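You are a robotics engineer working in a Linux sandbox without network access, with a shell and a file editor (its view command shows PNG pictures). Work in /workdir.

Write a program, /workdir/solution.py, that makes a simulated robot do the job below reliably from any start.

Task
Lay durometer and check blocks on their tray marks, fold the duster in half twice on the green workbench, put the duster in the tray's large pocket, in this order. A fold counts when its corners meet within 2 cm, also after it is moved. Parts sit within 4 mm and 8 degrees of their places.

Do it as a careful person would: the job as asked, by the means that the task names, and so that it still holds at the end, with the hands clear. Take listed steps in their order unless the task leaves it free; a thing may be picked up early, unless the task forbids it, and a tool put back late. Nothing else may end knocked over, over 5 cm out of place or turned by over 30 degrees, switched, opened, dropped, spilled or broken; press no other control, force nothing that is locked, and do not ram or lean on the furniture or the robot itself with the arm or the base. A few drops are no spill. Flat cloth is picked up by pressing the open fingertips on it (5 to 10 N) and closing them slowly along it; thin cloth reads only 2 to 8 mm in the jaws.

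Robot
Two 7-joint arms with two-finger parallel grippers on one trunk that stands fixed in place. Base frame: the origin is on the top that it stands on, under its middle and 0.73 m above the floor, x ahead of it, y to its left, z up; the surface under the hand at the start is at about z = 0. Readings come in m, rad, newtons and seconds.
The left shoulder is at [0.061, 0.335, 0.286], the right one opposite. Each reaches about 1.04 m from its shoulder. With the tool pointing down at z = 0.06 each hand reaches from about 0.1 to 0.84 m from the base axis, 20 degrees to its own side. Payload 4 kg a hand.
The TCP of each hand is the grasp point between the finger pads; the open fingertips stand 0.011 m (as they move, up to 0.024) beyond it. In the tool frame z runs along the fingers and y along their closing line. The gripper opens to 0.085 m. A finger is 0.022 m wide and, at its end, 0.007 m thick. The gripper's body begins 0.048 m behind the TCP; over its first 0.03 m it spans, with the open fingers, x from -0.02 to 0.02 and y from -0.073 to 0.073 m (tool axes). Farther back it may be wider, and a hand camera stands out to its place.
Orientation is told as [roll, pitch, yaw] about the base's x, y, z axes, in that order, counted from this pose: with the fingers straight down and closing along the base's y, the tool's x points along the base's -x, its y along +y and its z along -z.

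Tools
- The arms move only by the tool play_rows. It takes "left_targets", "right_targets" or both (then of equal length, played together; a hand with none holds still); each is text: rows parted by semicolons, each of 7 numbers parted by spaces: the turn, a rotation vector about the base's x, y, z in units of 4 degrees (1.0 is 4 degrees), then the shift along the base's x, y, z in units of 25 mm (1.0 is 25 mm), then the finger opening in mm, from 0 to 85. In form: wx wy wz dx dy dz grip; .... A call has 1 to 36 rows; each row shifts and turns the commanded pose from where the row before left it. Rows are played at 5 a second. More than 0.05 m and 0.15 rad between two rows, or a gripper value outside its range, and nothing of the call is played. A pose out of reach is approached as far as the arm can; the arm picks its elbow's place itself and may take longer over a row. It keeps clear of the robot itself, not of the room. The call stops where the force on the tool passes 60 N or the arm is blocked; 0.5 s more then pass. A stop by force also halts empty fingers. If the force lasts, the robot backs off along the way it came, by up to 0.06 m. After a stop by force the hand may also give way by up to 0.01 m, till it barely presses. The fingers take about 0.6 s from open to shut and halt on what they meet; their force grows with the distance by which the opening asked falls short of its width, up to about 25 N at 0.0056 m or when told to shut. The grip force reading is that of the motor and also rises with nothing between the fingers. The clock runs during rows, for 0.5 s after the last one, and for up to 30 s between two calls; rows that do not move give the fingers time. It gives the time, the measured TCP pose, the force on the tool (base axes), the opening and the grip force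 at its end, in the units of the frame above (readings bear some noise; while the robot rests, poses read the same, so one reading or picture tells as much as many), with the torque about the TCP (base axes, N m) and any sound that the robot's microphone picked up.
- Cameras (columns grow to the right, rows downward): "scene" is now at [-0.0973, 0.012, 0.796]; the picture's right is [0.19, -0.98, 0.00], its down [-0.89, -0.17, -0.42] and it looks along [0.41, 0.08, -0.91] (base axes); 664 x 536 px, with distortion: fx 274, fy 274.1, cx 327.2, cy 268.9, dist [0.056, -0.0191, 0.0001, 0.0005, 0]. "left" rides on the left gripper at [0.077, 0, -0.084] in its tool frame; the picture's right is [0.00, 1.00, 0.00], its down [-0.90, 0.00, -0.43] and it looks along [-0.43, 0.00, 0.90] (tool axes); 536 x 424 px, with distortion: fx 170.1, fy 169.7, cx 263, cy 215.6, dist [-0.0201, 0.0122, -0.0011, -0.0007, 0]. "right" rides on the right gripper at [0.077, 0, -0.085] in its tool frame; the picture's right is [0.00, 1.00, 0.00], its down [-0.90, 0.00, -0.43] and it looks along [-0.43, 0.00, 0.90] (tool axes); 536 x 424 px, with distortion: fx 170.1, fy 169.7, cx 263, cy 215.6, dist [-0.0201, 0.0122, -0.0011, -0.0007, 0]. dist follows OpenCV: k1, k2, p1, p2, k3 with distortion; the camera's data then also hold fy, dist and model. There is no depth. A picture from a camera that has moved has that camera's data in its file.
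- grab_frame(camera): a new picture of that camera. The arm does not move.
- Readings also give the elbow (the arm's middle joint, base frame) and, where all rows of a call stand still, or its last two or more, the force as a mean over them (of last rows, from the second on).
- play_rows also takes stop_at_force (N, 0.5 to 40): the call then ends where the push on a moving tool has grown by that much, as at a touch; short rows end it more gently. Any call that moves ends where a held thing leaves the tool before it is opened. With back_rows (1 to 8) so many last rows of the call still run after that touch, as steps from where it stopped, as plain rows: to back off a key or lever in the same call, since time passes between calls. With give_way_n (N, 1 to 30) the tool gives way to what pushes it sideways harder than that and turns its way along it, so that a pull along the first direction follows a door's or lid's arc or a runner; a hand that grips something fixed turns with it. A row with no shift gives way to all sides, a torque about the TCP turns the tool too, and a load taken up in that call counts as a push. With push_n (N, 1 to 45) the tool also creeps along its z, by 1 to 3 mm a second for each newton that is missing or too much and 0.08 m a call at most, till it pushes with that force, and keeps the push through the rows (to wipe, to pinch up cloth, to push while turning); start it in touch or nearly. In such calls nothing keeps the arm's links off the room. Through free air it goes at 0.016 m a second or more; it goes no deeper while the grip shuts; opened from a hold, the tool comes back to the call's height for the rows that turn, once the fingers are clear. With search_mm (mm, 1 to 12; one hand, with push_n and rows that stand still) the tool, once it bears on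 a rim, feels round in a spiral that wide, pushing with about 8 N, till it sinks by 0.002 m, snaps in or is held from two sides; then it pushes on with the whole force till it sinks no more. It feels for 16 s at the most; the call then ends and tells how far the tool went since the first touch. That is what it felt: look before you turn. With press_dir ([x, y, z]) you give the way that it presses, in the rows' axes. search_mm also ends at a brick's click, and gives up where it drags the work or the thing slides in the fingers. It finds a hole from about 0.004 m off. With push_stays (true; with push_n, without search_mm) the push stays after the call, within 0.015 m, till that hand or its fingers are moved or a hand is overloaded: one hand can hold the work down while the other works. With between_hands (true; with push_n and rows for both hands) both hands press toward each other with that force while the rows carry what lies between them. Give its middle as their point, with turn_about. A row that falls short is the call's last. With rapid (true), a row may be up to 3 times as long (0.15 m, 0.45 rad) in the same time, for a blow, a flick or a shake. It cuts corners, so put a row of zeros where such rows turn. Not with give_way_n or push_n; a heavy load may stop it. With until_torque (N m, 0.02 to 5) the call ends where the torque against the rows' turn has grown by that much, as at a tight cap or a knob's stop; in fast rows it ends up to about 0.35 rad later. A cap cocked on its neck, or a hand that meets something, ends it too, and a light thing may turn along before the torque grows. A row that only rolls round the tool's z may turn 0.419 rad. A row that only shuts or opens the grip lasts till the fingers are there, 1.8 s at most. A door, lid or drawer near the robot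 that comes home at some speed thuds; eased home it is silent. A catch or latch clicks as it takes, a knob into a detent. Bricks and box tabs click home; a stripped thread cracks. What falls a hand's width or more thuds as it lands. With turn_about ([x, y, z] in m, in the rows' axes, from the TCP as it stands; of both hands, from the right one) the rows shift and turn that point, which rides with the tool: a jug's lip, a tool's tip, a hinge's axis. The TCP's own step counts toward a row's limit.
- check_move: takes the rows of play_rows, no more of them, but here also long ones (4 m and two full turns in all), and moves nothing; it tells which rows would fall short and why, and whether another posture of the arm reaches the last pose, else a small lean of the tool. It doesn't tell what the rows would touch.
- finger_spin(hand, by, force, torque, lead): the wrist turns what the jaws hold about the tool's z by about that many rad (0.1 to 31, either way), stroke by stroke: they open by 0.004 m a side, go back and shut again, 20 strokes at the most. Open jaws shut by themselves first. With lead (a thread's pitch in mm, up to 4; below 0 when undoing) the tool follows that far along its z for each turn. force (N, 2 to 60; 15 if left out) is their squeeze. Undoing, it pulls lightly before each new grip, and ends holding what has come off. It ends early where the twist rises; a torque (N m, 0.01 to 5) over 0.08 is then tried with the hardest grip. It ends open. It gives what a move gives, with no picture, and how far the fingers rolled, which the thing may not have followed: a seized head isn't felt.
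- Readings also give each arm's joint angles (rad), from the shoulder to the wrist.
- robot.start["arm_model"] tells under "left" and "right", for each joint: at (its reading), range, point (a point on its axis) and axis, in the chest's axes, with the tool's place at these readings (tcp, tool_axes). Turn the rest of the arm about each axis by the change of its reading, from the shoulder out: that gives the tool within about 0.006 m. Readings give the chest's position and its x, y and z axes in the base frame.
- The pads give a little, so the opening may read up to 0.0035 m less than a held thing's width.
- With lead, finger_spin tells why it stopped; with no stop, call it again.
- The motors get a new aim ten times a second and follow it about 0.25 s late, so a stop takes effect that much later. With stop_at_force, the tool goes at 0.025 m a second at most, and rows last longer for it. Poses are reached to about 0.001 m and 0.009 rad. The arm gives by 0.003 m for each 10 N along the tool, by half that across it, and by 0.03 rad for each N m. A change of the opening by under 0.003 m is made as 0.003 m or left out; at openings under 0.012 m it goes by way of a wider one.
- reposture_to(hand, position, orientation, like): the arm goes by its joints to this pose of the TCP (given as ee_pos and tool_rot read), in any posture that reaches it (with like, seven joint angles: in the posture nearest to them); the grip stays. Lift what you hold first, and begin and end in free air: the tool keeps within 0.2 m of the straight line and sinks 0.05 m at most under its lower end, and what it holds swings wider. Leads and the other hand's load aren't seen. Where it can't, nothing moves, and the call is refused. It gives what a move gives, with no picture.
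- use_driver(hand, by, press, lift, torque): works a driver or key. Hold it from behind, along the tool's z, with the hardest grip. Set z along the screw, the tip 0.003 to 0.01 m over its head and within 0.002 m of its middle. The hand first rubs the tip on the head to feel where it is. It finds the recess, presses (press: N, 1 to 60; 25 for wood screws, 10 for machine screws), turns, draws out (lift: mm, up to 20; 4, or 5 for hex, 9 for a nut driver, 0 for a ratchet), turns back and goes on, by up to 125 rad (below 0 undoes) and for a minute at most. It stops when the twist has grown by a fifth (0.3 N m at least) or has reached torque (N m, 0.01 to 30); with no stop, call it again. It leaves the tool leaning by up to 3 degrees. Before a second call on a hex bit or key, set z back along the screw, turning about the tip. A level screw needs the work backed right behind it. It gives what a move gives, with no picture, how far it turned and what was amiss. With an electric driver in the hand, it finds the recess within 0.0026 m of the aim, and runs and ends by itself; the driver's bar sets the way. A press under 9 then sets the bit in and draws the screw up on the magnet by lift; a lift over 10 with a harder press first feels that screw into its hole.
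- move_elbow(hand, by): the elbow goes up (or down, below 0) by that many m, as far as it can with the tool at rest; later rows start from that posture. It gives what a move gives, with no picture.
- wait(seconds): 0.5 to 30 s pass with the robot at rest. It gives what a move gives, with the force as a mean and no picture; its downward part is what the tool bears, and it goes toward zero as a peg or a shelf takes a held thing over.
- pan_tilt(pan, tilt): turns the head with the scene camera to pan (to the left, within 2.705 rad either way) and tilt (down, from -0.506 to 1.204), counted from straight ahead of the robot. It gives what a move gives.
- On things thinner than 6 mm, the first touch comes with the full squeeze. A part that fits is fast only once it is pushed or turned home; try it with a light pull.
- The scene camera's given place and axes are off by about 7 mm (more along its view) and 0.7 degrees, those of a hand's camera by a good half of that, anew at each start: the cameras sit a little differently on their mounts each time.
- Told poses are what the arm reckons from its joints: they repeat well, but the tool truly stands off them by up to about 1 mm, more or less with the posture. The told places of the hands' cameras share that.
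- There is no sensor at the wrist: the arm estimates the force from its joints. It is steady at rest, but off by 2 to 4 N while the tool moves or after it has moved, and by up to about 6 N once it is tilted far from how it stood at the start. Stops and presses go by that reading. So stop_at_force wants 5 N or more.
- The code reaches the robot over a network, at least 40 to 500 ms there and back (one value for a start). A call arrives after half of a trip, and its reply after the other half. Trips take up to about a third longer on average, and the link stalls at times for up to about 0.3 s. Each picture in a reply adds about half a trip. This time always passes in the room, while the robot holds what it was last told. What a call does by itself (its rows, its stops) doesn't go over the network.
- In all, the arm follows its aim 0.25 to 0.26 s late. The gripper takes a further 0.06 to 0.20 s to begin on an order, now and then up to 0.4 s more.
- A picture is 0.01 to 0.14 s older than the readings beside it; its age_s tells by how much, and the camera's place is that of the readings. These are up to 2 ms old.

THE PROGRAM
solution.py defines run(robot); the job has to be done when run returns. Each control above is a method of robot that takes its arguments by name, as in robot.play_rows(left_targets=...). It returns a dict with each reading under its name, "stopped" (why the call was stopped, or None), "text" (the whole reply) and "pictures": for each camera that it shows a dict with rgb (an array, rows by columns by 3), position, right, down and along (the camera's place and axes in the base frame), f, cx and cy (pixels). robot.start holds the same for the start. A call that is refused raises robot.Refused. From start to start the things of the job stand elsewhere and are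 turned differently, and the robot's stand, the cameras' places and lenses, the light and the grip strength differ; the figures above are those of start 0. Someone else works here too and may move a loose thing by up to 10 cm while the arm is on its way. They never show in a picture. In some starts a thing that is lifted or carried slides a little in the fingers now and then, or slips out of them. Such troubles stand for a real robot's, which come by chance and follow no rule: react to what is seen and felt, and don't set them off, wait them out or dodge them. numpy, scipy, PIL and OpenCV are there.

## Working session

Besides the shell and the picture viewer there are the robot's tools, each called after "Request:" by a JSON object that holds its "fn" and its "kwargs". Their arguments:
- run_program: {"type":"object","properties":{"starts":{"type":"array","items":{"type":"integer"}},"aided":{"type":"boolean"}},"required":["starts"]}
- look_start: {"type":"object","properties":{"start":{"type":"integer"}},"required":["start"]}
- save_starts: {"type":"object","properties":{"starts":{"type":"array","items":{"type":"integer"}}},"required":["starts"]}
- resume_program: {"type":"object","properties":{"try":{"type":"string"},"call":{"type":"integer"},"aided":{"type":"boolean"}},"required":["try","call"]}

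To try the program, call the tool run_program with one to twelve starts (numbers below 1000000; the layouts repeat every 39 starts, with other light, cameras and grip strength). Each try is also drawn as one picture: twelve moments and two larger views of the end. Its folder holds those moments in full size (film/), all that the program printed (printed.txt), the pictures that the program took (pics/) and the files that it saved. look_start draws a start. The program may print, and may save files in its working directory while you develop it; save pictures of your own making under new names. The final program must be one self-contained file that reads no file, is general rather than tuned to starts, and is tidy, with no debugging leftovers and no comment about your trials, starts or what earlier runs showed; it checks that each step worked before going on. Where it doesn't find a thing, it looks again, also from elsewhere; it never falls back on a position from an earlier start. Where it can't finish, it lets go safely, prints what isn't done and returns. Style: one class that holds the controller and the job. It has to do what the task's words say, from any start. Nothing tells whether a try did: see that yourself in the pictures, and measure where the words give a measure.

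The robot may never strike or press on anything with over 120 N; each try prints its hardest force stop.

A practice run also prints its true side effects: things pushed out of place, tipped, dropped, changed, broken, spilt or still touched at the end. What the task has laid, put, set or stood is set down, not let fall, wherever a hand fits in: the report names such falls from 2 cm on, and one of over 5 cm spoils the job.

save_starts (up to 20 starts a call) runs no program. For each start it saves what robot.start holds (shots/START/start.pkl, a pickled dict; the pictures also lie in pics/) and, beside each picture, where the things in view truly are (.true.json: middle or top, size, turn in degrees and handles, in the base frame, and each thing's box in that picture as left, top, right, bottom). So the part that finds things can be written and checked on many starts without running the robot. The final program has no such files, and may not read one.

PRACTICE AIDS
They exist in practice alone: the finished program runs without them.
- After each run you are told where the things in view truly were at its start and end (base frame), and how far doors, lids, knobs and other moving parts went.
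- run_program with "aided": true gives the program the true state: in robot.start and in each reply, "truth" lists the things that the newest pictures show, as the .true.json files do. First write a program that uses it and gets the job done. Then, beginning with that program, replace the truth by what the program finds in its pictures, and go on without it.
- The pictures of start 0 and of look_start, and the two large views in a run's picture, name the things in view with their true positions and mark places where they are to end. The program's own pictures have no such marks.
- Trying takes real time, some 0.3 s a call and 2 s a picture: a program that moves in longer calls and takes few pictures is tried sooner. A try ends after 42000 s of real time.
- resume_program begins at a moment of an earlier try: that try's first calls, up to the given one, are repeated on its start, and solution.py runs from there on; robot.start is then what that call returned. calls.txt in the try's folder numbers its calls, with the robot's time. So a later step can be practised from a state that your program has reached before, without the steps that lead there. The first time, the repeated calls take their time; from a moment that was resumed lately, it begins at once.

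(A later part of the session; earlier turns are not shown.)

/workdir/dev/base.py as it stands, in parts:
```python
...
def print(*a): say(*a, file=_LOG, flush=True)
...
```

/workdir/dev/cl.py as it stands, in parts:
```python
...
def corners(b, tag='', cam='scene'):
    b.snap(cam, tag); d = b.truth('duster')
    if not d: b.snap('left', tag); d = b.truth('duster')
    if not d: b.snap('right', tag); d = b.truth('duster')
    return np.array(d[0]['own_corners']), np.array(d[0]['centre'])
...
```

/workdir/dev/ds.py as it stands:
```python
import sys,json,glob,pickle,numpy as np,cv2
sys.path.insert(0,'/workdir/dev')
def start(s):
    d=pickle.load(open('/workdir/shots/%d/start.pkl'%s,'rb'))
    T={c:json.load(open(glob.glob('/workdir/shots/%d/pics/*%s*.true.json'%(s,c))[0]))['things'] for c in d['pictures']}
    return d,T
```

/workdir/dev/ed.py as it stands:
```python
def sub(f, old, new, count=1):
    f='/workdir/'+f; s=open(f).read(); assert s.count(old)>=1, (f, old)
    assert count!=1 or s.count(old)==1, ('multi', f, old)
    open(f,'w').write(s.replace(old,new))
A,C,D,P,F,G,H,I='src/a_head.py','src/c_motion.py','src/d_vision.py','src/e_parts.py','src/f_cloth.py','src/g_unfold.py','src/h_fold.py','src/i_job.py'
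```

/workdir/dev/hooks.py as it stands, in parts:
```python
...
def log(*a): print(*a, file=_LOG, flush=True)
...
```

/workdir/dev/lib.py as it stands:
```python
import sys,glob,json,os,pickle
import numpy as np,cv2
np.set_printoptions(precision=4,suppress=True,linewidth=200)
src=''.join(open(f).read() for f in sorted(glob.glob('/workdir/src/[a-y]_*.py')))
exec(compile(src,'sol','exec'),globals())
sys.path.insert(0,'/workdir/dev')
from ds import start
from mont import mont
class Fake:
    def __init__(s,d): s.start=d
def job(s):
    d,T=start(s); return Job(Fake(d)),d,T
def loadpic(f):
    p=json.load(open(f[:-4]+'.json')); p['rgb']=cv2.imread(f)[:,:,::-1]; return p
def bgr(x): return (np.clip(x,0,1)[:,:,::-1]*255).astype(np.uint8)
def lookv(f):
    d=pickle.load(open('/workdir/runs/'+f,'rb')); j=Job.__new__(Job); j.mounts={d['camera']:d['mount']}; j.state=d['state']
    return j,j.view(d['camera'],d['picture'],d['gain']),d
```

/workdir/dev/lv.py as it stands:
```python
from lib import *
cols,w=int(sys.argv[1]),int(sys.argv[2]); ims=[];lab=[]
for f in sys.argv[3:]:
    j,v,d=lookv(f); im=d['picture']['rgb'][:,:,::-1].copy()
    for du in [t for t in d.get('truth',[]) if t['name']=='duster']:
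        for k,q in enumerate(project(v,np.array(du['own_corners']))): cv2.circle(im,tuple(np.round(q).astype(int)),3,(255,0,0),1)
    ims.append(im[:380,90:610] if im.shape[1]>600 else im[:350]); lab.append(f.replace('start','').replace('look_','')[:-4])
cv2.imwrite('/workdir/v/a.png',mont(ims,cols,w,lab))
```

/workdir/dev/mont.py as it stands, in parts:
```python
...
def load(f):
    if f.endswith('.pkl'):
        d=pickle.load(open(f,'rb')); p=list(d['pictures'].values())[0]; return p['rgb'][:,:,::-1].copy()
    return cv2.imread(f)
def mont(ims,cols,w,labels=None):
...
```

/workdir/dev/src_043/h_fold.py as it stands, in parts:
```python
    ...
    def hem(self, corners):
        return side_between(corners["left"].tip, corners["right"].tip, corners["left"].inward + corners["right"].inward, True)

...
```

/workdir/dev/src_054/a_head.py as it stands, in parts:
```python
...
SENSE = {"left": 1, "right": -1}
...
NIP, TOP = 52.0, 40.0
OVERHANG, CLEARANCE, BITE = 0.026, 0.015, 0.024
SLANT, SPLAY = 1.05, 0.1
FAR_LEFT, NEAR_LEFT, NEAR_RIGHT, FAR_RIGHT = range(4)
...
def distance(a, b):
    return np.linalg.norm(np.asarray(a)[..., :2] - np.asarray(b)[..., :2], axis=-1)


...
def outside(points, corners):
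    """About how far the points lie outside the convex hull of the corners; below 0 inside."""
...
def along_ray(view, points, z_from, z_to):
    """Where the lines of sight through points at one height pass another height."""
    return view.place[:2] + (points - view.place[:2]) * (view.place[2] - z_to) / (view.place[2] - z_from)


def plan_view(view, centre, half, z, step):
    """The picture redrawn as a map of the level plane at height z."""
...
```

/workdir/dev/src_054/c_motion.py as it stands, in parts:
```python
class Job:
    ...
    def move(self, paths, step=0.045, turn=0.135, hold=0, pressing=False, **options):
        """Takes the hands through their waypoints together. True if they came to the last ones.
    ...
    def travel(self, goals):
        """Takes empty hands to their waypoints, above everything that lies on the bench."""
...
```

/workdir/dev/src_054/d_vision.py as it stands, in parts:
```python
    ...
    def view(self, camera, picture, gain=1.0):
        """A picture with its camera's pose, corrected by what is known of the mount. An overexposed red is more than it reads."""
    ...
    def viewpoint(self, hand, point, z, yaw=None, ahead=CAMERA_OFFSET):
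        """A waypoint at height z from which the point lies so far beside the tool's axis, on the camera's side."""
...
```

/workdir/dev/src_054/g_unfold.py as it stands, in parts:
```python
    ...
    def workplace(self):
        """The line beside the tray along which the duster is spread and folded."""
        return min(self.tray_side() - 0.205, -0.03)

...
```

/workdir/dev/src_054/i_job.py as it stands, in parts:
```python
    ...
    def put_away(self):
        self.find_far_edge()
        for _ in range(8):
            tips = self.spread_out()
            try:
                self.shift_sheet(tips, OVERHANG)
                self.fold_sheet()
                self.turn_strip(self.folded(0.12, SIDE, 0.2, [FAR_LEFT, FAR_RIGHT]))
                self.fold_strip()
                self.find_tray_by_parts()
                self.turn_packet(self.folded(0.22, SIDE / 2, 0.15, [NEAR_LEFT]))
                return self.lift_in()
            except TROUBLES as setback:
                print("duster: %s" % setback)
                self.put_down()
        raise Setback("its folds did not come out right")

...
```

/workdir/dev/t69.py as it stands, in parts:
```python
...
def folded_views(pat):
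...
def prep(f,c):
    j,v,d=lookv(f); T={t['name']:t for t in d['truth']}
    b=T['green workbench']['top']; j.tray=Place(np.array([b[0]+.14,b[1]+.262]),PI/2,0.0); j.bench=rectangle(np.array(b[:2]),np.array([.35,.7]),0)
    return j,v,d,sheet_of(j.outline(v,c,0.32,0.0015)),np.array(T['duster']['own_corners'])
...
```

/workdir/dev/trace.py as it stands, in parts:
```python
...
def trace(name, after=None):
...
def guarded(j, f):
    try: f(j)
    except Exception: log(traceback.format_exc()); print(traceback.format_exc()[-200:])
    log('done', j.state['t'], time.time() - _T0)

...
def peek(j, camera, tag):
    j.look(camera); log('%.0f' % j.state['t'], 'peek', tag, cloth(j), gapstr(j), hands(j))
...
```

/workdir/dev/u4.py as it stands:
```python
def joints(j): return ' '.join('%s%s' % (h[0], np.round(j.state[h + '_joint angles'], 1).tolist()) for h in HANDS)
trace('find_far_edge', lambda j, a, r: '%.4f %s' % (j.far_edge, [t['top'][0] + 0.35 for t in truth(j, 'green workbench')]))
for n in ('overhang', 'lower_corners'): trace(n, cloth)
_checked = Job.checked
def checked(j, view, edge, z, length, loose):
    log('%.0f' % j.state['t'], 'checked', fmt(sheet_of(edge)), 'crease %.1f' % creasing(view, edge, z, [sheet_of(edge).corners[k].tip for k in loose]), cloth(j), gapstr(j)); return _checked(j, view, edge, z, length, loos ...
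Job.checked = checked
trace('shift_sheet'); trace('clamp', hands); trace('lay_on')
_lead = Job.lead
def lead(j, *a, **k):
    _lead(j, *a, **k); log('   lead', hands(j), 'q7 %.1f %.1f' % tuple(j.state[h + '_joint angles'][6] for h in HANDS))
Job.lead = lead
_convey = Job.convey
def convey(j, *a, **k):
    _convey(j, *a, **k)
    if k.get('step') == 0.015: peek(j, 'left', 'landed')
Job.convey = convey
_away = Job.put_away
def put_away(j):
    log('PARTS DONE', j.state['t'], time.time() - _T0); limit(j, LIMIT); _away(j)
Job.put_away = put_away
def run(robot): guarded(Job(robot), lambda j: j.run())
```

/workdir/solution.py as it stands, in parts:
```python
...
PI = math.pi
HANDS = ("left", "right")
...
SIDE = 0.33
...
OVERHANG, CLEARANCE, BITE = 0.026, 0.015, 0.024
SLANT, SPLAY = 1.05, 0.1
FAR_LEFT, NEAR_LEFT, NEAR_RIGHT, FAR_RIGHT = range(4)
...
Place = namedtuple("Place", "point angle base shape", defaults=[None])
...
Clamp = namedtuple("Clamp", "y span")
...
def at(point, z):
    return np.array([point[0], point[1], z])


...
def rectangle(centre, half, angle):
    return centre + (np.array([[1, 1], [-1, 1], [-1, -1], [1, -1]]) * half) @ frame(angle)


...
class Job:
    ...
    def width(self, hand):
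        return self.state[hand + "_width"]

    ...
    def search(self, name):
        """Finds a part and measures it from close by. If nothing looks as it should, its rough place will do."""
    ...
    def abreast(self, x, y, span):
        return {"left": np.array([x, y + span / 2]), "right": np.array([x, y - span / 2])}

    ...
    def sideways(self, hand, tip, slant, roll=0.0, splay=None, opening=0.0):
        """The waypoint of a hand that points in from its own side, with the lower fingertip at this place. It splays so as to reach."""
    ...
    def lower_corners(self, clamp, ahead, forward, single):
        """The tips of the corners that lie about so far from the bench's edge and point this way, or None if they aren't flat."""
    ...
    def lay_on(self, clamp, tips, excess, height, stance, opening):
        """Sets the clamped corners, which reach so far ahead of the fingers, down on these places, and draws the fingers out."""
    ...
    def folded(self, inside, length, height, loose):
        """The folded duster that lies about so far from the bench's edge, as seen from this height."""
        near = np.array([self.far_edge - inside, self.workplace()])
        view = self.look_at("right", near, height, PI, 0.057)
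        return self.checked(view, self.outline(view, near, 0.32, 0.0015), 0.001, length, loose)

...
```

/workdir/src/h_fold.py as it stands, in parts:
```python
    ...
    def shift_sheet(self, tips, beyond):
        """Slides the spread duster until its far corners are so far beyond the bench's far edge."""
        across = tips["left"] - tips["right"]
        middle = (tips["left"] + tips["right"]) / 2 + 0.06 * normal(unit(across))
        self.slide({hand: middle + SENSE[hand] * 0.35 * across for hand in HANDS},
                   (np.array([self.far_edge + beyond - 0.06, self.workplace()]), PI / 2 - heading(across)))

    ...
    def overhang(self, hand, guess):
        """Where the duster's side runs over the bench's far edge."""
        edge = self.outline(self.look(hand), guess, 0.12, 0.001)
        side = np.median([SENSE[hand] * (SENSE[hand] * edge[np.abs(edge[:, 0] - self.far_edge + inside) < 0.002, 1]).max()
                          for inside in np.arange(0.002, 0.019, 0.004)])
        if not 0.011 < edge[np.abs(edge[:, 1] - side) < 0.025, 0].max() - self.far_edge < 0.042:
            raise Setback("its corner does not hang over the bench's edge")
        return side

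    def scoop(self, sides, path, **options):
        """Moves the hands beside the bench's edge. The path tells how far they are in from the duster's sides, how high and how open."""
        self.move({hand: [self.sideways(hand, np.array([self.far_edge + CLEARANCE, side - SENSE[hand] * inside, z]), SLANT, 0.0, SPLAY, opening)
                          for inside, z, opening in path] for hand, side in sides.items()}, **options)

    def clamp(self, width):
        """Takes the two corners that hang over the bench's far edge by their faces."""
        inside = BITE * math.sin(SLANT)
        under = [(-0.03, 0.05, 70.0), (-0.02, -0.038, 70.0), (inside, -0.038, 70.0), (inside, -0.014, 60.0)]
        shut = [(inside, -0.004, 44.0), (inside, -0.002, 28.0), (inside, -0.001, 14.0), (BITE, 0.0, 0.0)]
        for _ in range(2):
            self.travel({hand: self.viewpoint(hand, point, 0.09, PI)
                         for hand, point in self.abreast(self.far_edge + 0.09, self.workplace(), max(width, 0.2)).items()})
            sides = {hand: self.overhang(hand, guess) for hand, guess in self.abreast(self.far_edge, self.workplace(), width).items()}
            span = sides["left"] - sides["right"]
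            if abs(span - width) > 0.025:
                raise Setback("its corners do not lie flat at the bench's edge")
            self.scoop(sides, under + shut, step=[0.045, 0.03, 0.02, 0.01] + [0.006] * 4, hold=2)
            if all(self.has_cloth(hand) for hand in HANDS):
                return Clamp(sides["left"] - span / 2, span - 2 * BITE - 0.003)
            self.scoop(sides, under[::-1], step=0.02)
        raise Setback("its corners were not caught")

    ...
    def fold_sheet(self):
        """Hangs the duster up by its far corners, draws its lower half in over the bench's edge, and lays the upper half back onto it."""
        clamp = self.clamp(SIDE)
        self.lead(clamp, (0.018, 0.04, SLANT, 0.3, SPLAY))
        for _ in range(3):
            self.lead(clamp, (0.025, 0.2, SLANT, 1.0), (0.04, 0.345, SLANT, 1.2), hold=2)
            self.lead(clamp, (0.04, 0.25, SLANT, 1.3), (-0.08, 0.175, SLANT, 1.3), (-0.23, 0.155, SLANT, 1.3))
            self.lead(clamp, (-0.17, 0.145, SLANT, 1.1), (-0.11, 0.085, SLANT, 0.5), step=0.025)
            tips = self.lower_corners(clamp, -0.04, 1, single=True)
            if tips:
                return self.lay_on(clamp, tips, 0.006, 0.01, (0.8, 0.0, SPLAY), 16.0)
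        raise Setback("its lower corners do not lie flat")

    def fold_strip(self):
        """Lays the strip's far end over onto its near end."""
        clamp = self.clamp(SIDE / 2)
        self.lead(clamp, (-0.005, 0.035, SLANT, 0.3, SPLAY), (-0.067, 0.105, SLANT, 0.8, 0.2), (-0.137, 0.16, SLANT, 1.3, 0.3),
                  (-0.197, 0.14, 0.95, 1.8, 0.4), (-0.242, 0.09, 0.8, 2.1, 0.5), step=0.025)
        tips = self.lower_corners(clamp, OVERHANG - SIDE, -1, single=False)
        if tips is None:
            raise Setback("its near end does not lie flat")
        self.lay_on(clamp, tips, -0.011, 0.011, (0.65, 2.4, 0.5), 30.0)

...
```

```bash
cd /workdir/dev; cat > mkck.py <<'E'
# mkck.py RUN_start : text of a checkpoint made from a run's look pickles
from lib import *
import re
run=sys.argv[1]; mounts={}; gains={}
for f in sorted(glob.glob('/workdir/runs/%s/look_*.pkl'%run)):
    d=pickle.load(open(f,'rb')); mounts[d['camera']]=d['mount'].round(5).tolist(); gains[d['camera']]=np.round(d['gain'],4).tolist()
    for t in d['truth']:
        if t['name']=='green workbench': B=t['top']
        if t['name']=='wooden kit tray': T=t['centre']
E=float(re.search(r'find_far_edge \[\] -> None (0\.\d+)',open('/workdir/runs/%s/log.txt'%run).read()).group(1))
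print('CK =',dict(mounts=mounts,gains=gains,far_edge=E,B=B[:2],T=T[:2]))
E
cat > r0.py <<'E'
def revived(robot):
    j = Job.__new__(Job); j.robot = robot; j.state = dict(robot.start); j.hold = j.sight = j.heap = None; j.places = {}; j.aim = {}
    j.mounts = {k: np.array(v) for k, v in CK['mounts'].items()}; j.gains = {k: np.array(v) for k, v in CK['gains'].items()}
    j.far_edge = CK['far_edge']; j.bench = rectangle(np.array(CK['B']), np.array([0.35, 0.55]), 0.0); j.tray = Place(np.array(CK['T']), PI / 2, 0.0)
    j.calibrated = set(HANDS); j.grip = {h: 0.0 if j.width(h) < 0.01 else min(85.0, 1000 * j.width(h)) for h in HANDS}
    return j
def run(robot): guarded(revived(robot), experiment)
E
cat > mk3.sh <<'E'
#!/bin/bash
# mk3.sh exp RUN_start "extra line"
cd /workdir; (cat src/[a-y]_*.py dev/hooks.py dev/trace.py dev/u4.py dev/r0.py dev/$1.py; python3 dev/mkck.py $2; echo "LIMIT = 600"; echo "$3") > solution.py; python3 -m py_compile solution.py; rm -rf __pycache__
E
chmod +x mk3.sh
cat > r1.py <<'E'
def experiment(j):
    clamp = Clamp(-0.0349, 0.111)
    for h, p in j.abreast(j.far_edge + CLEARANCE, clamp.y, clamp.span).items():
        g = j.sideways(h, at(p, 0.0), SLANT, 0.0, SPLAY); j.aim[h] = np.array([*g[0], g[1], *g[3]])
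    st = [(-0.005, 0.035, SLANT, 0.3, SPLAY), (-0.067, ARC[0], SLANT, 0.8, 0.2), (-0.137, ARC[1], SLANT, 1.3, 0.3), (-0.197, ARC[2], 0.95, 1.8, 0.4), (-0.242, ARC[3], 0.8, 2.1, 0.5)]
    j.lead(clamp, *st, step=0.025)
    tips = j.lower_corners(clamp, OVERHANG - SIDE, -1, single=False)
    j.lay_on(clamp, tips, -0.011, 0.011, (0.65, 2.4, 0.5), 30.0)
    j.folded(0.22, SIDE / 2, 0.15, [NEAR_LEFT])
E
./mk3.sh r1 054_start141 "ARC = (0.095, 0.142, 0.125, 0.085)"; tail -4 ../solution.py | cut -c1-600
```

```text
    j.folded(0.22, SIDE / 2, 0.15, [NEAR_LEFT])
CK = {'mounts': {'left': [-0.00173, -0.00227, 0.00865, 0.00032, -0.0012, 0.00351], 'scene': [0.0, 0.0, 0.0, 0.0, 0.0, 0.0], 'right': [0.00143, -9e-05, -0.00776, -0.00214, -0.00027, 0.00194]}, 'gains': {'left': [0.9076, 0.9853, 1.0273], 'scene': [1.004, 1.0948, 1.119], 'right': [0.9728, 1.0636, 1.0866]}, 'far_edge': 0.5205, 'B': [0.17, 0.033], 'T': [0.31, 0.295]}
LIMIT = 600
ARC = (0.095, 0.142, 0.125, 0.085)
```

Request:
{"fn": "resume_program", "kwargs": {"try": "054_start141", "call": 192, "aided": true}}

```text
start 141: the program ran to its end; ended at 370 s after 8 calls; force stops 0; side effects: none; picture: runs/055_start141/film.png
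truly, at the start (base frame, m): dial durometer middle [0.429, -0.205, 0.012], turned -94.0 degrees; check block middle [0.314, -0.225, 0.01], turned 171.0 degrees; check block middle [0.313, -0.337, 0.01], turned 148.0 degrees; check block middle [0.381, -0.436, 0.01], turned -130.0 degrees; duster middle [0.322, -0.079, 0.021], its own corners [[0.415, -0.088, 0.017], [0.322, -0.018, 0.001], [0.331, 0.013, 0.021], [0.301, -0.183, 0.001]], 22% lying open; green workbench top [0.17, 0.033, 0.0], turned 90.0 degrees; tray's large pocket top [0.267, 0.295, 0.008], turned 90.0 degrees; wooden kit tray middle [0.31, 0.295, 0.015], turned 90.0 degrees
truly, at the end (base frame, m): dial durometer middle [0.418, 0.238, 0.023], turned 90.0 degrees; check block middle [0.417, 0.314, 0.021], turned 90.0 degrees; check block middle [0.417, 0.353, 0.021], turned 90.0 degrees; check block middle [0.416, 0.391, 0.021], turned 90.0 degrees; duster middle [0.286, -0.038, 0.003], its own corners [[0.21, 0.044, 0.001], [0.208, 0.043, 0.001], [0.216, 0.043, 0.004], [0.21, 0.045, 0.002]], 25% lying open; green workbench top [0.17, 0.033, 0.0], turned 90.0 degrees; tray's large pocket top [0.267, 0.295, 0.008], turned 90.0 degrees; wooden kit tray middle [0.31, 0.295, 0.015], turned 90.0 degrees
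```

```bash
cd /workdir/dev; grep "checked\|lower_corners\|peek" ../runs/055_start141/log.txt | cut -c1-170; ./mk3.sh r1 054_start141 "ARC = (0.08, 0.12, 0.105, 0.075)"
```

```text
357 lower_corners [[-0.0349 0.1110] -0.3040 -1] -> {l:[0.214, 0.044] r:[0.206, -0.116]} view2 (214 47 2) (212 46 2) (287 35 102) (287 38 105) open 0.27 top 0.107
360 peek landed view3 (214 48 1) (211 46 1) (231 32 32) (232 35 35) open 0.26 top 0.035  gaps 10(-3 -2 0) 20(17 -16 31) 21(20 -14 31) 30(18 -13 34) 31(21 -11 34) 32(1 3 3
370 checked S((288 -43) (166 169) a-2 b(1 4 2 1) E0.26) crease 1.8 view4 (210 44 1) (208 43 1) (216 43 4) (210 45 2) open 0.25 top 0.014  gaps 10(-2 -1 0) 20(6 -1 3) 21(8
```

Request:
{"fn": "resume_program", "kwargs": {"try": "054_start141", "call": 192, "aided": true}}

```text
start 141: the program ran to its end; ended at 370 s after 8 calls; force stops 0; side effects: none; picture: runs/056_start141/film.png
truly, at the start (base frame, m): dial durometer middle [0.429, -0.205, 0.012], turned -94.0 degrees; check block middle [0.314, -0.225, 0.01], turned 171.0 degrees; check block middle [0.313, -0.337, 0.01], turned 148.0 degrees; check block middle [0.381, -0.436, 0.01], turned -130.0 degrees; duster middle [0.322, -0.079, 0.021], its own corners [[0.415, -0.088, 0.017], [0.322, -0.018, 0.001], [0.331, 0.013, 0.021], [0.301, -0.183, 0.001]], 22% lying open; green workbench top [0.17, 0.033, 0.0], turned 90.0 degrees; tray's large pocket top [0.267, 0.295, 0.008], turned 90.0 degrees; wooden kit tray middle [0.31, 0.295, 0.015], turned 90.0 degrees
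truly, at the end (base frame, m): dial durometer middle [0.418, 0.238, 0.023], turned 90.0 degrees; check block middle [0.417, 0.314, 0.021], turned 90.0 degrees; check block middle [0.417, 0.353, 0.021], turned 90.0 degrees; check block middle [0.416, 0.391, 0.021], turned 90.0 degrees; duster middle [0.286, -0.038, 0.003], its own corners [[0.209, 0.044, 0.001], [0.208, 0.043, 0.001], [0.216, 0.043, 0.005], [0.209, 0.045, 0.002]], 25% lying open; green workbench top [0.17, 0.033, 0.0], turned 90.0 degrees; tray's large pocket top [0.267, 0.295, 0.008], turned 90.0 degrees; wooden kit tray middle [0.31, 0.295, 0.015], turned 90.0 degrees
```

```bash
cd /workdir/dev; grep "checked\|lower_corners\|peek" ../runs/056_start141/log.txt | cut -c1-170
```

```text
357 lower_corners [[-0.0349 0.1110] -0.3040 -1] -> {l:[0.213, 0.044] r:[0.206, -0.116]} view2 (214 47 2) (211 46 2) (286 35 92) (287 38 95) open 0.29 top 0.097
360 peek landed view3 (213 48 1) (210 46 1) (230 31 32) (232 34 36) open 0.26 top 0.036  gaps 10(-3 -2 0) 20(17 -17 31) 21(20 -15 31) 30(19 -14 35) 31(22 -12 35) 32(2 3 4
370 checked S((288 -43) (166 169) a-2 b(2 3 2 0) E0.26) crease 2.0 view4 (209 44 1) (208 43 1) (216 43 5) (209 45 2) open 0.25 top 0.014  gaps 10(-1 -1 0) 20(7 -1 4) 21(8
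```

```bash
cd /workdir/dev; python3 - <<'E'
from ed import *
sub(H,"(-0.067, 0.105, SLANT, 0.8, 0.2), (-0.137, 0.16, SLANT, 1.3, 0.3),\n                  (-0.197, 0.14, 0.95, 1.8, 0.4), (-0.242, 0.09, 0.8, 2.1, 0.5)","(-0.067, 0.088, SLANT, 0.8, 0.2), (-0.137, 0.13, SLANT, 1.3, 0.3),\n                  (-0.197, 0.115, 0.95, 1.8, 0.4), (-0.242, 0.08, 0.8, 2.1, 0.5)")
E
cat > r2.py <<'E'
def experiment(j):
    tips = {'left': np.array([0.511, -0.023]), 'right': np.array([0.512, -0.344])}
    j.shift_sheet(tips, OV)
    clamp = j.clamp(SIDE)
    peek(j, 'right', 'clamped')
    j.lead(clamp, (0.018, 0.04, SLANT, 0.3, SPLAY))
    peek(j, 'left', 'lifted')
    j.lead(clamp, (0.025, 0.2, SLANT, 1.0), (0.04, 0.345, SLANT, 1.2), hold=2)
    j.lead(clamp, (0.04, 0.25, SLANT, 1.3), (-0.08, 0.175, SLANT, 1.3), (-0.23, 0.155, SLANT, 1.3))
    j.lead(clamp, (-0.17, 0.145, SLANT, 1.1), (-0.11, 0.085, SLANT, 0.5), step=0.025)
    tips = j.lower_corners(clamp, -0.04, 1, single=False)
    j.lay_on(clamp, tips, OV - 0.0185, 0.01, (0.8, 0.0, SPLAY), 16.0)
    j.folded(0.12, SIDE, 0.2, [FAR_LEFT, FAR_RIGHT])
E
./mk3.sh r2 054_start120 "OV = 0.019"
```

```text
(no output)
```

Request:
{"fn": "resume_program", "kwargs": {"try": "054_start120", "call": 199, "aided": true}}

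```text
start 120: the program ran to its end; ended at 474 s after 20 calls; force stops 0; side effects: none; picture: runs/057_start120/film.png
truly, at the start (base frame, m): dial durometer middle [0.494, -0.393, 0.012], turned -132.0 degrees; check block middle [0.256, -0.626, 0.01], turned -8.0 degrees; check block middle [0.347, -0.488, 0.01], turned 139.0 degrees; check block middle [0.265, -0.446, 0.01], turned 168.0 degrees; duster middle [0.347, -0.229, 0.022], its own corners [[0.438, -0.24, 0.014], [0.325, -0.144, 0.001], [0.361, -0.192, 0.05], [0.364, -0.315, 0.001]], 24% lying open; green workbench top [0.27, -0.118, 0.0], turned 90.0 degrees; tray's large pocket top [0.367, 0.145, 0.008], turned 90.0 degrees; wooden kit tray middle [0.41, 0.145, 0.015], turned 90.0 degrees
truly, at the end (base frame, m): dial durometer middle [0.517, 0.09, 0.023], turned 90.0 degrees; check block middle [0.517, 0.165, 0.021], turned 91.0 degrees; check block middle [0.516, 0.203, 0.021], turned 90.0 degrees; check block middle [0.517, 0.242, 0.021], turned 90.0 degrees; duster middle [0.521, -0.174, 0.002], its own corners [[0.597, -0.021, 0.012], [0.6, -0.331, 0.003], [0.607, -0.329, 0.001], [0.597, -0.011, 0.014]], 50% lying open; green workbench top [0.27, -0.118, 0.0], turned 90.0 degrees; tray's large pocket top [0.367, 0.145, 0.008], turned 90.0 degrees; wooden kit tray middle [0.41, 0.145, 0.015], turned 90.0 degrees
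truly, parts that move: stapler arm turns from 0 (shut) to 9 (open) degrees: -0 at the start, -0 to -0 on the way, -0 at the end
```

```bash
cd /workdir/dev; grep -v "lead" ../runs/057_start120/log.txt | cut -c1-230
```

```text
439 shift_sheet [{l:[0.511, -0.023] r:[0.512, -0.344]} 0.0190] -> None 
441 overhang [left [0.622, -0.02]] -> -0.0170 view1 (635 -22 -15) (633 -344 -16) (315 -342 1) (385 -91 12) open 0.93 top 0.017
441 overhang [right [0.622, -0.35]] -> -0.3500 view2 (635 -22 -15) (633 -344 -16) (315 -342 1) (385 -91 12) open 0.93 top 0.017
448 clamp [0.3300] -> [-0.1835 0.2820] l(639 -20 16) w1.9 F[-3, 4, 1] r(639 -346 12) w1.6 F[2, -2, 0]
448 peek clamped view3 (642 -25 13) (630 -342 9) (315 -342 1) (385 -91 12) open 0.94 top 0.018  gaps  max 0 l(639 -20 16) w1.9 F[-3, 4, 1] r(639 -346 12) w1.6 F[2, -2, 0]
450 peek lifted view4 (644 -27 51) (634 -342 47) (318 -336 2) (392 -85 12) open 0.94 top 0.051  gaps  max 0 l(641 -22 52) w1.6 F[0, 2, -6] r(642 -345 52) w1.6 F[0, -2, 0]
461 lower_corners [[-0.1835 0.2820] -0.0400 1] -> {l:[0.593, -0.019] r:[0.603, -0.33]} view6 (515 -26 96) (507 -343 90) (606 -330 1) (592 -13 17) open 0.55 top 0.096
465 peek landed view7 (595 -28 23) (594 -320 23) (607 -329 1) (597 -12 13) open 0.5 top 0.024  gaps 21(13 -9 -22) 30(2 16 -10) max 27 l(593 -25 28) w1.6 F[-1, 2, -2] r(605 -324 26) w1.6 F[1, -2, 0]
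468 lay_on [[-0.1835 0.2820] {l:[0.593, -0.019] r:[0.603, -0.33]} 0.0005 0.0100 [0.8000 0.0000 0.1000] 16.0000] -> None 
473 checked S((518 -174) (165 332) a1 b(2 3 3 8) E0.50) crease 1.9 view8 (597 -21 12) (600 -331 3) (607 -329 1) (597 -11 14) open 0.5 top 0.014  gaps 21(7 2 -2) 30(0 10 2) max 10
done 473.1 2784.72731256485
```

```bash
cd /workdir/dev; cat > r3.py <<'E'
def experiment(j):
    tips = {'left': np.array([0.511, -0.023]), 'right': np.array([0.512, -0.344])}
    j.shift_sheet(tips, OV)
    j.travel({hand: j.viewpoint(hand, point, 0.09, PI) for hand, point in j.abreast(j.far_edge + 0.09, j.workplace(), SIDE).items()})
    sides = {hand: j.overhang(hand, guess) for hand, guess in j.abreast(j.far_edge, j.workplace(), SIDE).items()}
    def scoop(path, **options):
        j.move({hand: [j.sideways(hand, np.array([j.far_edge + CLEARANCE + out, side - SENSE[hand] * inside, z]), SLANT, 0.0, SPLAY, opening)
                          for inside, out, z, opening in path] for hand, side in sides.items()}, **options)
    scoop(UNDER, step=[0.045, 0.03, 0.02] + [0.006] * 6, hold=1)
    peek(j, 'right', 'risen')
    scoop(SHUT, step=0.006, hold=2)
    peek(j, 'right', 'clamped')
    span = sides["left"] - sides["right"]
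    j.lead(Clamp(sides["left"] - span / 2, span - 2 * BITE - 0.003), (0.018, 0.04, SLANT, 0.3, SPLAY))
    peek(j, 'left', 'lifted')
E
./mk3.sh r3 054_start120 "OV = 0.021; UNDER = [(-0.03, 0, 0.05, 70.0), (-0.02, 0, -0.044, 70.0), (0.036, 0, -0.044, 70.0), (0.036, 0, -0.036, 70.0), (0.021, 0.006, -0.014, 60.0), (0.021, 0.006, -0.004, 44.0)]; SHUT = [(0.021, 0, -0.002, 28.0), (0.021, 0, -0.001, 14.0), (BITE, 0, 0.0, 0.0)]"
```

```text
(no output)
```

Request:
{"fn": "resume_program", "kwargs": {"try": "054_start120", "call": 199, "aided": true}}

```text
start 120: the program ran to its end; ended at 453 s after 12 calls; force stops 0; side effects: hk cloth is still touched; picture: runs/058_start120/film.png
truly, at the start (base frame, m): dial durometer middle [0.494, -0.393, 0.012], turned -132.0 degrees; check block middle [0.256, -0.626, 0.01], turned -8.0 degrees; check block middle [0.347, -0.488, 0.01], turned 139.0 degrees; check block middle [0.265, -0.446, 0.01], turned 168.0 degrees; duster middle [0.347, -0.229, 0.022], its own corners [[0.438, -0.24, 0.014], [0.325, -0.144, 0.001], [0.361, -0.192, 0.05], [0.364, -0.315, 0.001]], 24% lying open; green workbench top [0.27, -0.118, 0.0], turned 90.0 degrees; tray's large pocket top [0.367, 0.145, 0.008], turned 90.0 degrees; wooden kit tray middle [0.41, 0.145, 0.015], turned 90.0 degrees
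truly, at the end (base frame, m): dial durometer middle [0.517, 0.09, 0.023], turned 90.0 degrees; check block middle [0.517, 0.165, 0.021], turned 91.0 degrees; check block middle [0.516, 0.203, 0.021], turned 90.0 degrees; check block middle [0.517, 0.242, 0.021], turned 90.0 degrees; duster middle [0.488, -0.182, 0.006], its own corners [[0.644, -0.026, 0.052], [0.643, -0.34, 0.05], [0.321, -0.339, 0.002], [0.393, -0.088, 0.013]], 94% lying open; green workbench top [0.27, -0.118, 0.0], turned 90.0 degrees; tray's large pocket top [0.367, 0.145, 0.008], turned 90.0 degrees; wooden kit tray middle [0.41, 0.145, 0.015], turned 90.0 degrees
```

```bash
cd /workdir/dev; grep -v "lead" ../runs/058_start120/log.txt | cut -c1-200;  python3 lv.py 3 536 058_start120/look_003.pkl 058_start120/look_004.pkl 058_start120/look_005.pkl
```

```text
440 shift_sheet [{l:[0.511, -0.023] r:[0.512, -0.344]} 0.0210] -> None 
441 overhang [left [0.622, -0.02]] -> -0.0180 view1 (635 -22 -18) (632 -344 -19) (317 -342 1) (387 -91 12) open 0.92 top 0.017
441 overhang [right [0.622, -0.35]] -> -0.3490 view2 (635 -22 -18) (632 -344 -19) (317 -342 1) (387 -91 12) open 0.92 top 0.017
448 peek risen view3 (645 -24 4) (644 -343 7) (317 -342 1) (387 -91 12) open 0.94 top 0.017  gaps  max 0 l(644 -32 25) w44.4 F[-2, 2, -5] r(644 -334 26) w43.9 F[1, -2, 0]
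451 peek clamped view4 (642 -25 14) (640 -342 11) (317 -342 1) (387 -91 12) open 0.94 top 0.017  gaps  max 0 l(639 -22 16) w1.6 F[-2, 1, 1] r(638 -345 12) w1.6 F[1, -2, 0]
453 peek lifted view5 (644 -26 52) (643 -340 50) (321 -339 2) (393 -88 13) open 0.94 top 0.052  gaps  max 0 l(641 -23 52) w1.6 F[-1, 4, -6] r(641 -344 52) w1.6 F[1, -2, -1]
done 452.8 112.21184396743774
```

```bash
cd /workdir/dev; ./mk3.sh r3 054_start120 "OV = 0.025; UNDER = [(-0.03, 0, 0.05, 70.0), (-0.02, 0, -0.044, 70.0), (0.036, 0, -0.044, 70.0), (0.036, 0, -0.036, 70.0), (0.021, 0.006, -0.014, 60.0), (0.021, 0.006, -0.004, 44.0)]; SHUT = [(0.021, 0, -0.002, 28.0), (0.021, 0, -0.001, 14.0), (BITE, 0, 0.0, 0.0)]"
```

```text
(no output)
```

Request:
{"fn": "resume_program", "kwargs": {"try": "054_start120", "call": 199, "aided": true}}

```text
start 120: the program ran to its end; ended at 454 s after 11 calls; force stops 0; side effects: hk cloth is still touched; picture: runs/059_start120/film.png
truly, at the start (base frame, m): dial durometer middle [0.494, -0.393, 0.012], turned -132.0 degrees; check block middle [0.256, -0.626, 0.01], turned -8.0 degrees; check block middle [0.347, -0.488, 0.01], turned 139.0 degrees; check block middle [0.265, -0.446, 0.01], turned 168.0 degrees; duster middle [0.347, -0.229, 0.022], its own corners [[0.438, -0.24, 0.014], [0.325, -0.144, 0.001], [0.361, -0.192, 0.05], [0.364, -0.315, 0.001]], 24% lying open; green workbench top [0.27, -0.118, 0.0], turned 90.0 degrees; tray's large pocket top [0.367, 0.145, 0.008], turned 90.0 degrees; wooden kit tray middle [0.41, 0.145, 0.015], turned 90.0 degrees
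truly, at the end (base frame, m): dial durometer middle [0.517, 0.09, 0.023], turned 90.0 degrees; check block middle [0.517, 0.165, 0.021], turned 91.0 degrees; check block middle [0.516, 0.203, 0.021], turned 90.0 degrees; check block middle [0.517, 0.242, 0.021], turned 90.0 degrees; duster middle [0.491, -0.179, 0.002], its own corners [[0.65, -0.031, 0.051], [0.626, -0.334, -0.029], [0.325, -0.337, 0.002], [0.398, -0.084, 0.013]], 91% lying open; green workbench top [0.27, -0.118, 0.0], turned 90.0 degrees; tray's large pocket top [0.367, 0.145, 0.008], turned 90.0 degrees; wooden kit tray middle [0.41, 0.145, 0.015], turned 90.0 degrees
check_cloth(*stations[0])
    ~~~~~~~~~~~~~~~~^^^^^^^^^^^^^^
  File "solution.py", line 1225, in check_cloth
    raise Setback("it is not in the fingers")
<run_path>.Setback: it is not in the fingers
```

```bash
cd /workdir/dev; grep -v "lead" ../runs/059_start120/log.txt | cut -c1-200; ./mk3.sh r3 054_start120 "OV = 0.013; UNDER = [(-0.03, 0, 0.05, 70.0), (-0.02, 0, -0.044, 70.0), (0.036, 0, -0.044, 70.0), (0.036, 0, -0.036, 70.0), (0.021, 0.006, -0.014, 60.0), (0.021, 0.006, -0.004, 44.0)]; SHUT = [(0.021, 0, -0.002, 28.0), (0.021, 0, -0.001, 14.0), (BITE, 0, 0.0, 0.0)]"
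```

```text
440 shift_sheet [{l:[0.511, -0.023] r:[0.512, -0.344]} 0.0250] -> None 
441 overhang [left [0.622, -0.02]] -> -0.0180 view1 (630 -22 -25) (629 -344 -24) (319 -341 1) (390 -91 12) open 0.9 top 0.017
441 overhang [right [0.622, -0.35]] -> -0.3500 view2 (630 -22 -25) (629 -344 -24) (319 -341 1) (390 -91 12) open 0.9 top 0.017
448 peek risen view3 (648 -25 5) (633 -341 -21) (319 -341 1) (390 -91 12) open 0.91 top 0.017  gaps  max 0 l(643 -32 26) w44.4 F[-2, 3, -5] r(644 -336 27) w43.9 F[0, -2, -1]
451 peek clamped view4 (648 -27 12) (633 -341 -21) (319 -341 1) (390 -91 12) open 0.91 top 0.017  gaps  max 0 l(639 -21 15) w1.9 F[-2, 1, 1] r(638 -347 12) w0.0 F[0, -2, 0]
Traceback (most recent call last):
  File "solution.py", line 1703, in guarded
    try: f(j)
         ~^^^
  File "solution.py", line 1767, in experiment
    self.convey(*[self.clamped(self.abreast(self.far_edge + ahead, clamp.y, clamp.span), *rest) for ahead, *rest in stations],
    ~~~~~~~~~~~^^^^^^^^^^^^^^^^^^^^^^^^^^^^^^^^^^^^^^^^^^^^^^^^^^^^^^^^^^^^^^^^^^^^^^^^^^^^^^^^^^^^^^^^^^^^^^^^^^^^^^^^^^^^^^^
  File "solution.py", line 1739, in convey
    _convey(j, *a, **k)
    ~~~~~~~^^^^^^^^^^^^
  File "solution.py", line 1274, in convey
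    self.check_cloth(*stations[0])
    ~~~~~~~~~~~~~~~~^^^^^^^^^^^^^^
  File "solution.py", line 1225, in check_cloth
    raise Setback("it is not in the fingers")
<run_path>.Setback: it is not in the fingers

done 453.5 97.97231245040894
```

Request:
{"fn": "resume_program", "kwargs": {"try": "054_start120", "call": 199, "aided": true}}

```text
start 120: the program ran to its end; ended at 453 s after 11 calls; force stops 0; side effects: hk cloth is still touched; picture: runs/060_start120/film.png
truly, at the start (base frame, m): dial durometer middle [0.494, -0.393, 0.012], turned -132.0 degrees; check block middle [0.256, -0.626, 0.01], turned -8.0 degrees; check block middle [0.347, -0.488, 0.01], turned 139.0 degrees; check block middle [0.265, -0.446, 0.01], turned 168.0 degrees; duster middle [0.347, -0.229, 0.022], its own corners [[0.438, -0.24, 0.014], [0.325, -0.144, 0.001], [0.361, -0.192, 0.05], [0.364, -0.315, 0.001]], 24% lying open; green workbench top [0.27, -0.118, 0.0], turned 90.0 degrees; tray's large pocket top [0.367, 0.145, 0.008], turned 90.0 degrees; wooden kit tray middle [0.41, 0.145, 0.015], turned 90.0 degrees
truly, at the end (base frame, m): dial durometer middle [0.517, 0.09, 0.023], turned 90.0 degrees; check block middle [0.517, 0.165, 0.021], turned 91.0 degrees; check block middle [0.516, 0.203, 0.021], turned 90.0 degrees; check block middle [0.517, 0.242, 0.021], turned 90.0 degrees; duster middle [0.478, -0.182, 0.003], its own corners [[0.632, -0.023, 0.048], [0.632, -0.342, -0.012], [0.31, -0.339, 0.002], [0.385, -0.087, 0.013]], 94% lying open; green workbench top [0.27, -0.118, 0.0], turned 90.0 degrees; tray's large pocket top [0.367, 0.145, 0.008], turned 90.0 degrees; wooden kit tray middle [0.41, 0.145, 0.015],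 turned 90.0 degrees
check_cloth(*stations[0])
    ~~~~~~~~~~~~~~~~^^^^^^^^^^^^^^
  File "solution.py", line 1225, in check_cloth
    raise Setback("it is not in the fingers")
<run_path>.Setback: it is not in the fingers
```

```bash
cd /workdir/dev; grep -v "lead" ../runs/060_start120/log.txt | cut -c1-200
```

```text
439 shift_sheet [{l:[0.511, -0.023] r:[0.512, -0.344]} 0.0130] -> None 
441 overhang [left [0.622, -0.02]] -> -0.0190 view1 (632 -22 -9) (631 -344 -10) (308 -342 1) (378 -92 12) open 0.94 top 0.017
441 overhang [right [0.622, -0.35]] -> -0.3500 view2 (632 -22 -9) (631 -344 -10) (308 -342 1) (378 -92 12) open 0.94 top 0.017
448 peek risen view3 (635 -24 7) (628 -347 0) (308 -342 1) (378 -92 12) open 0.95 top 0.017  gaps  max 0 l(644 -33 27) w44.4 F[-2, 2, -5] r(643 -336 26) w43.9 F[1, -2, -1]
451 peek clamped view4 (629 -22 11) (630 -345 -11) (309 -339 2) (385 -87 12) open 0.92 top 0.018  gaps  max 0 l(640 -22 12) w1.6 F[1, 2, -4] r(639 -347 12) w0.0 F[0, -2, 0]
Traceback (most recent call last):
  File "solution.py", line 1703, in guarded
    try: f(j)
         ~^^^
  File "solution.py", line 1767, in experiment
    self.convey(*[self.clamped(self.abreast(self.far_edge + ahead, clamp.y, clamp.span), *rest) for ahead, *rest in stations],
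    ~~~~~~~~~~~^^^^^^^^^^^^^^^^^^^^^^^^^^^^^^^^^^^^^^^^^^^^^^^^^^^^^^^^^^^^^^^^^^^^^^^^^^^^^^^^^^^^^^^^^^^^^^^^^^^^^^^^^^^^^^^
  File "solution.py", line 1739, in convey
    _convey(j, *a, **k)
    ~~~~~~~^^^^^^^^^^^^
  File "solution.py", line 1274, in convey
    self.check_cloth(*stations[0])
    ~~~~~~~~~~~~~~~~^^^^^^^^^^^^^^
  File "solution.py", line 1225, in check_cloth
    raise Setback("it is not in the fingers")
<run_path>.Setback: it is not in the fingers

done 453.0 138.85254669189453
```

```bash
cd /workdir/dev; python3 - <<'E'
from ed import *
sub(A,"OVERHANG, CLEARANCE, BITE = 0.026, 0.015, 0.024","OVERHANG, CLEARANCE, BITE = 0.026, 0.015, 0.024\nHEM_OVERHANGS = (0.0195, 0.0165, 0.0225)")
sub(H,'''        """Moves the hands beside the bench's edge. The path tells how far they are in from the duster's sides, how high and how open."""
        self.move({hand: [self.sideways(hand, np.array([self.far_edge + CLEARANCE, side - SENSE[hand] * inside, z]), SLANT, 0.0, SPLAY, opening)
                          for inside, z, opening in path] for hand, side in sides.items()}, **options)

    def clamp(self, width):
        """Takes the two corners that hang over the bench's far edge by their faces."""
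        inside = BITE * math.sin(SLANT)
        under = [(-0.03, 0.05, 70.0), (-0.02, -0.038, 70.0), (inside, -0.038, 70.0), (inside, -0.014, 60.0)]
        shut = [(inside, -0.004, 44.0), (inside, -0.002, 28.0), (inside, -0.001, 14.0), (BITE, 0.0, 0.0)]
        for _ in range(2):
''','''        """Moves the hands beside the bench's edge. The path tells how far they are out from it and in from the duster's sides, how high and how open."""
        self.move({hand: [self.sideways(hand, np.array([self.far_edge + CLEARANCE + out, side - SENSE[hand] * inside, z]), SLANT, 0.0, SPLAY, opening)
                          for out, inside, z, opening in path] for hand, side in sides.items()}, **options)

    def clamp(self, width, sweeps=(0.0, 0.0)):
        """Takes the two corners that hang over the bench's far edge by their faces. Fingers that sweep outwards as they rise straighten a drooping hem."""
        inside = BITE * math.sin(SLANT)
        for sweep in sweeps:
            under = [(0.0, -0.03, 0.05, 70.0), (0.0, -0.02, -0.038 - sweep, 70.0), (0.0, inside + 3 * sweep, -0.038 - sweep, 70.0),
                     (0.0, inside + 3 * sweep, -0.036, 70.0), (sweep, inside, -0.014, 60.0), (sweep, inside, -0.004, 44.0)]
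            shut = [(0.0, inside, -0.002, 28.0), (0.0, inside, -0.001, 14.0), (0.0, BITE, 0.0, 0.0)]
''')
sub(H,"step=[0.045, 0.03, 0.02, 0.01] + [0.006] * 4, hold=2)","step=[0.045, 0.03, 0.02] + [0.007] * 6, hold=2)")
sub(H,"clamp = self.clamp(SIDE)\n","clamp = self.clamp(SIDE, (0.005, 0.002))\n")
sub(H,"if not 0.011 < edge[","if not 0.008 < edge[")
E
grep -n "lay_on(clamp, tips, 0.006" ../src/h_fold.py; cat t69.py; ls ../runs | awk -F_ '{print $1}' | uniq | tail -15 | tr '\n' ' '
```

```text
119:                return self.lay_on(clamp, tips, 0.006, 0.01, (0.8, 0.0, SPLAY), 16.0)
from lib import *
import re
def folded_views(pat):
    out=[]
    for run in sorted(glob.glob('/workdir/runs/'+pat)):
        try: L=open(run+'/log.txt').read().splitlines()
        except: continue
        for l in L:
            m=re.match(r'\d+ sheet .*-> S\(\((-?\d+) (-?\d+)\) \((\d+) (\d+)\) a(-?\d+) b\(([\d ]+)\).* view(\d+).*max (\d+)',l)
            if not m: continue
            w,h=int(m[3]),int(m[4]); b=max(map(int,m[6].split()))
            if abs(w-165)<19 and min(abs(h-165),abs(h-330))<16 and b<25 and abs(int(m[5]))<15:
                out.append((run[14:]+'/look_%03d.pkl'%int(m[7]),np.array([int(m[1]),int(m[2])])/1000,int(m[8]),w,h))
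    return out
def prep(f,c):
    j,v,d=lookv(f); T={t['name']:t for t in d['truth']}
    b=T['green workbench']['top']; j.tray=Place(np.array([b[0]+.14,b[1]+.262]),PI/2,0.0); j.bench=rectangle(np.array(b[:2]),np.array([.35,.7]),0)
    return j,v,d,sheet_of(j.outline(v,c,0.32,0.0015)),np.array(T['duster']['own_corners'])
if __name__=='__main__':
    V=folded_views('04[7-9]_start*')+folded_views('05*_start*'); ims=[];lab=[]
    for f,c,g,w,h in V:
        j,v,d,s,C=prep(f,c); p=plan_view(v,c,(0.1,0.185),0.003,0.0008)
        L=np.log(p.rgb.sum(-1)+0.02); m=outside(p.grid,s.edge)<-0.005
        im=np.clip(128+400*(L-np.median(L[m])),0,255).astype(np.uint8); im=cv2.cvtColor(im,cv2.COLOR_GRAY2BGR)
        for q in C:
            q=along_ray(v,q[:2],q[2],0.003); cv2.circle(im,tuple(((q-p.grid[0,0])/p.step).astype(int)[::-1]),4,(0,0,255),1)
        ims.append(im[::-1,::-1].copy()); lab.append('%s g%d'%(f.replace('start','').replace('look_','')[:-4],g))
    cv2.imwrite('/workdir/v/a.png',mont(ims,3,520,lab))
046 047 048 049 050 051 052 053 054 055 056 057 058 059 060 
```

```bash
cd /workdir/dev; python3 - <<'E'
from ed import *
sub(H,"lay_on(clamp, tips, 0.006, 0.01,","lay_on(clamp, tips, 0.001, 0.01,")
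sub(I,"        for _ in range(8):\n","        for overhang in 3 * HEM_OVERHANGS:\n")
sub(I,"self.shift_sheet(tips, OVERHANG)","self.shift_sheet(tips, overhang)")
E
cat > t77.py <<'E'
from t69 import *
def checked_views(pat):
    out=[]
    for run in sorted(glob.glob('/workdir/runs/'+pat)):
        try: L=open(run+'/log.txt').read().splitlines()
        except: continue
        for l in L:
            m=re.match(r'\d+ checked S\(\((-?\d+) (-?\d+)\) \((\d+) (\d+)\).* view(\d+).*max (\d+)',l)
            if m and int(m[2])<100: out.append((run[14:]+'/look_%03d.pkl'%int(m[5]),np.array([int(m[1]),int(m[2])])/1000,int(m[6]),int(m[3]),int(m[4])))
    return out
V=folded_views('04[6-9]_start*')+folded_views('05[0-2]_start*')+checked_views('05[3-9]_start*')+checked_views('06*_start*')+checked_views('07*_start*')
def corner_gap(C,tip):
    k=np.argsort(distance(C,tip))[:2]; return 1000*np.linalg.norm(C[k[0]]-C[k[1]]),k
if __name__=='__main__':
    items=[]
    for f,c,g,w,h in V:
        if h<300: continue
        j,v,d,s,C=prep(f,c)
        for k in (0,3):
            tip=s.corners[k].tip; gap,ks=corner_gap(C,tip)
            if distance(C[ks[0]],tip)>0.05: continue
            p=plan_view(v,tip+0.042*s.corners[k].inward,0.05,0.003,0.0005)
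            L=np.log(p.rgb[...,1]+0.02); m=outside(p.grid,s.edge)<-0.005
            im=np.clip(128+400*(L-np.median(L[m])),0,255).astype(np.uint8); im=cv2.cvtColor(im,cv2.COLOR_GRAY2BGR)
            for q in C:
                q=along_ray(v,q[:2],q[2],0.003); cv2.circle(im,tuple(((q-p.grid[0,0])/p.step).astype(int)[::-1]),3,(0,0,255),1)
            im=im[::-1,::-1] if k==0 else im[::-1]
            items.append((gap,im.copy(),'%s g%d'%(f.replace('start','').replace('look_','')[1:-4],gap)))
    items.sort(key=lambda e:e[0]); print(len(items))
    cv2.imwrite('/workdir/v/a.png',mont([e[1] for e in items],8,200,[e[2] for e in items]))
E
python3 t77.py
```

```text
52
```

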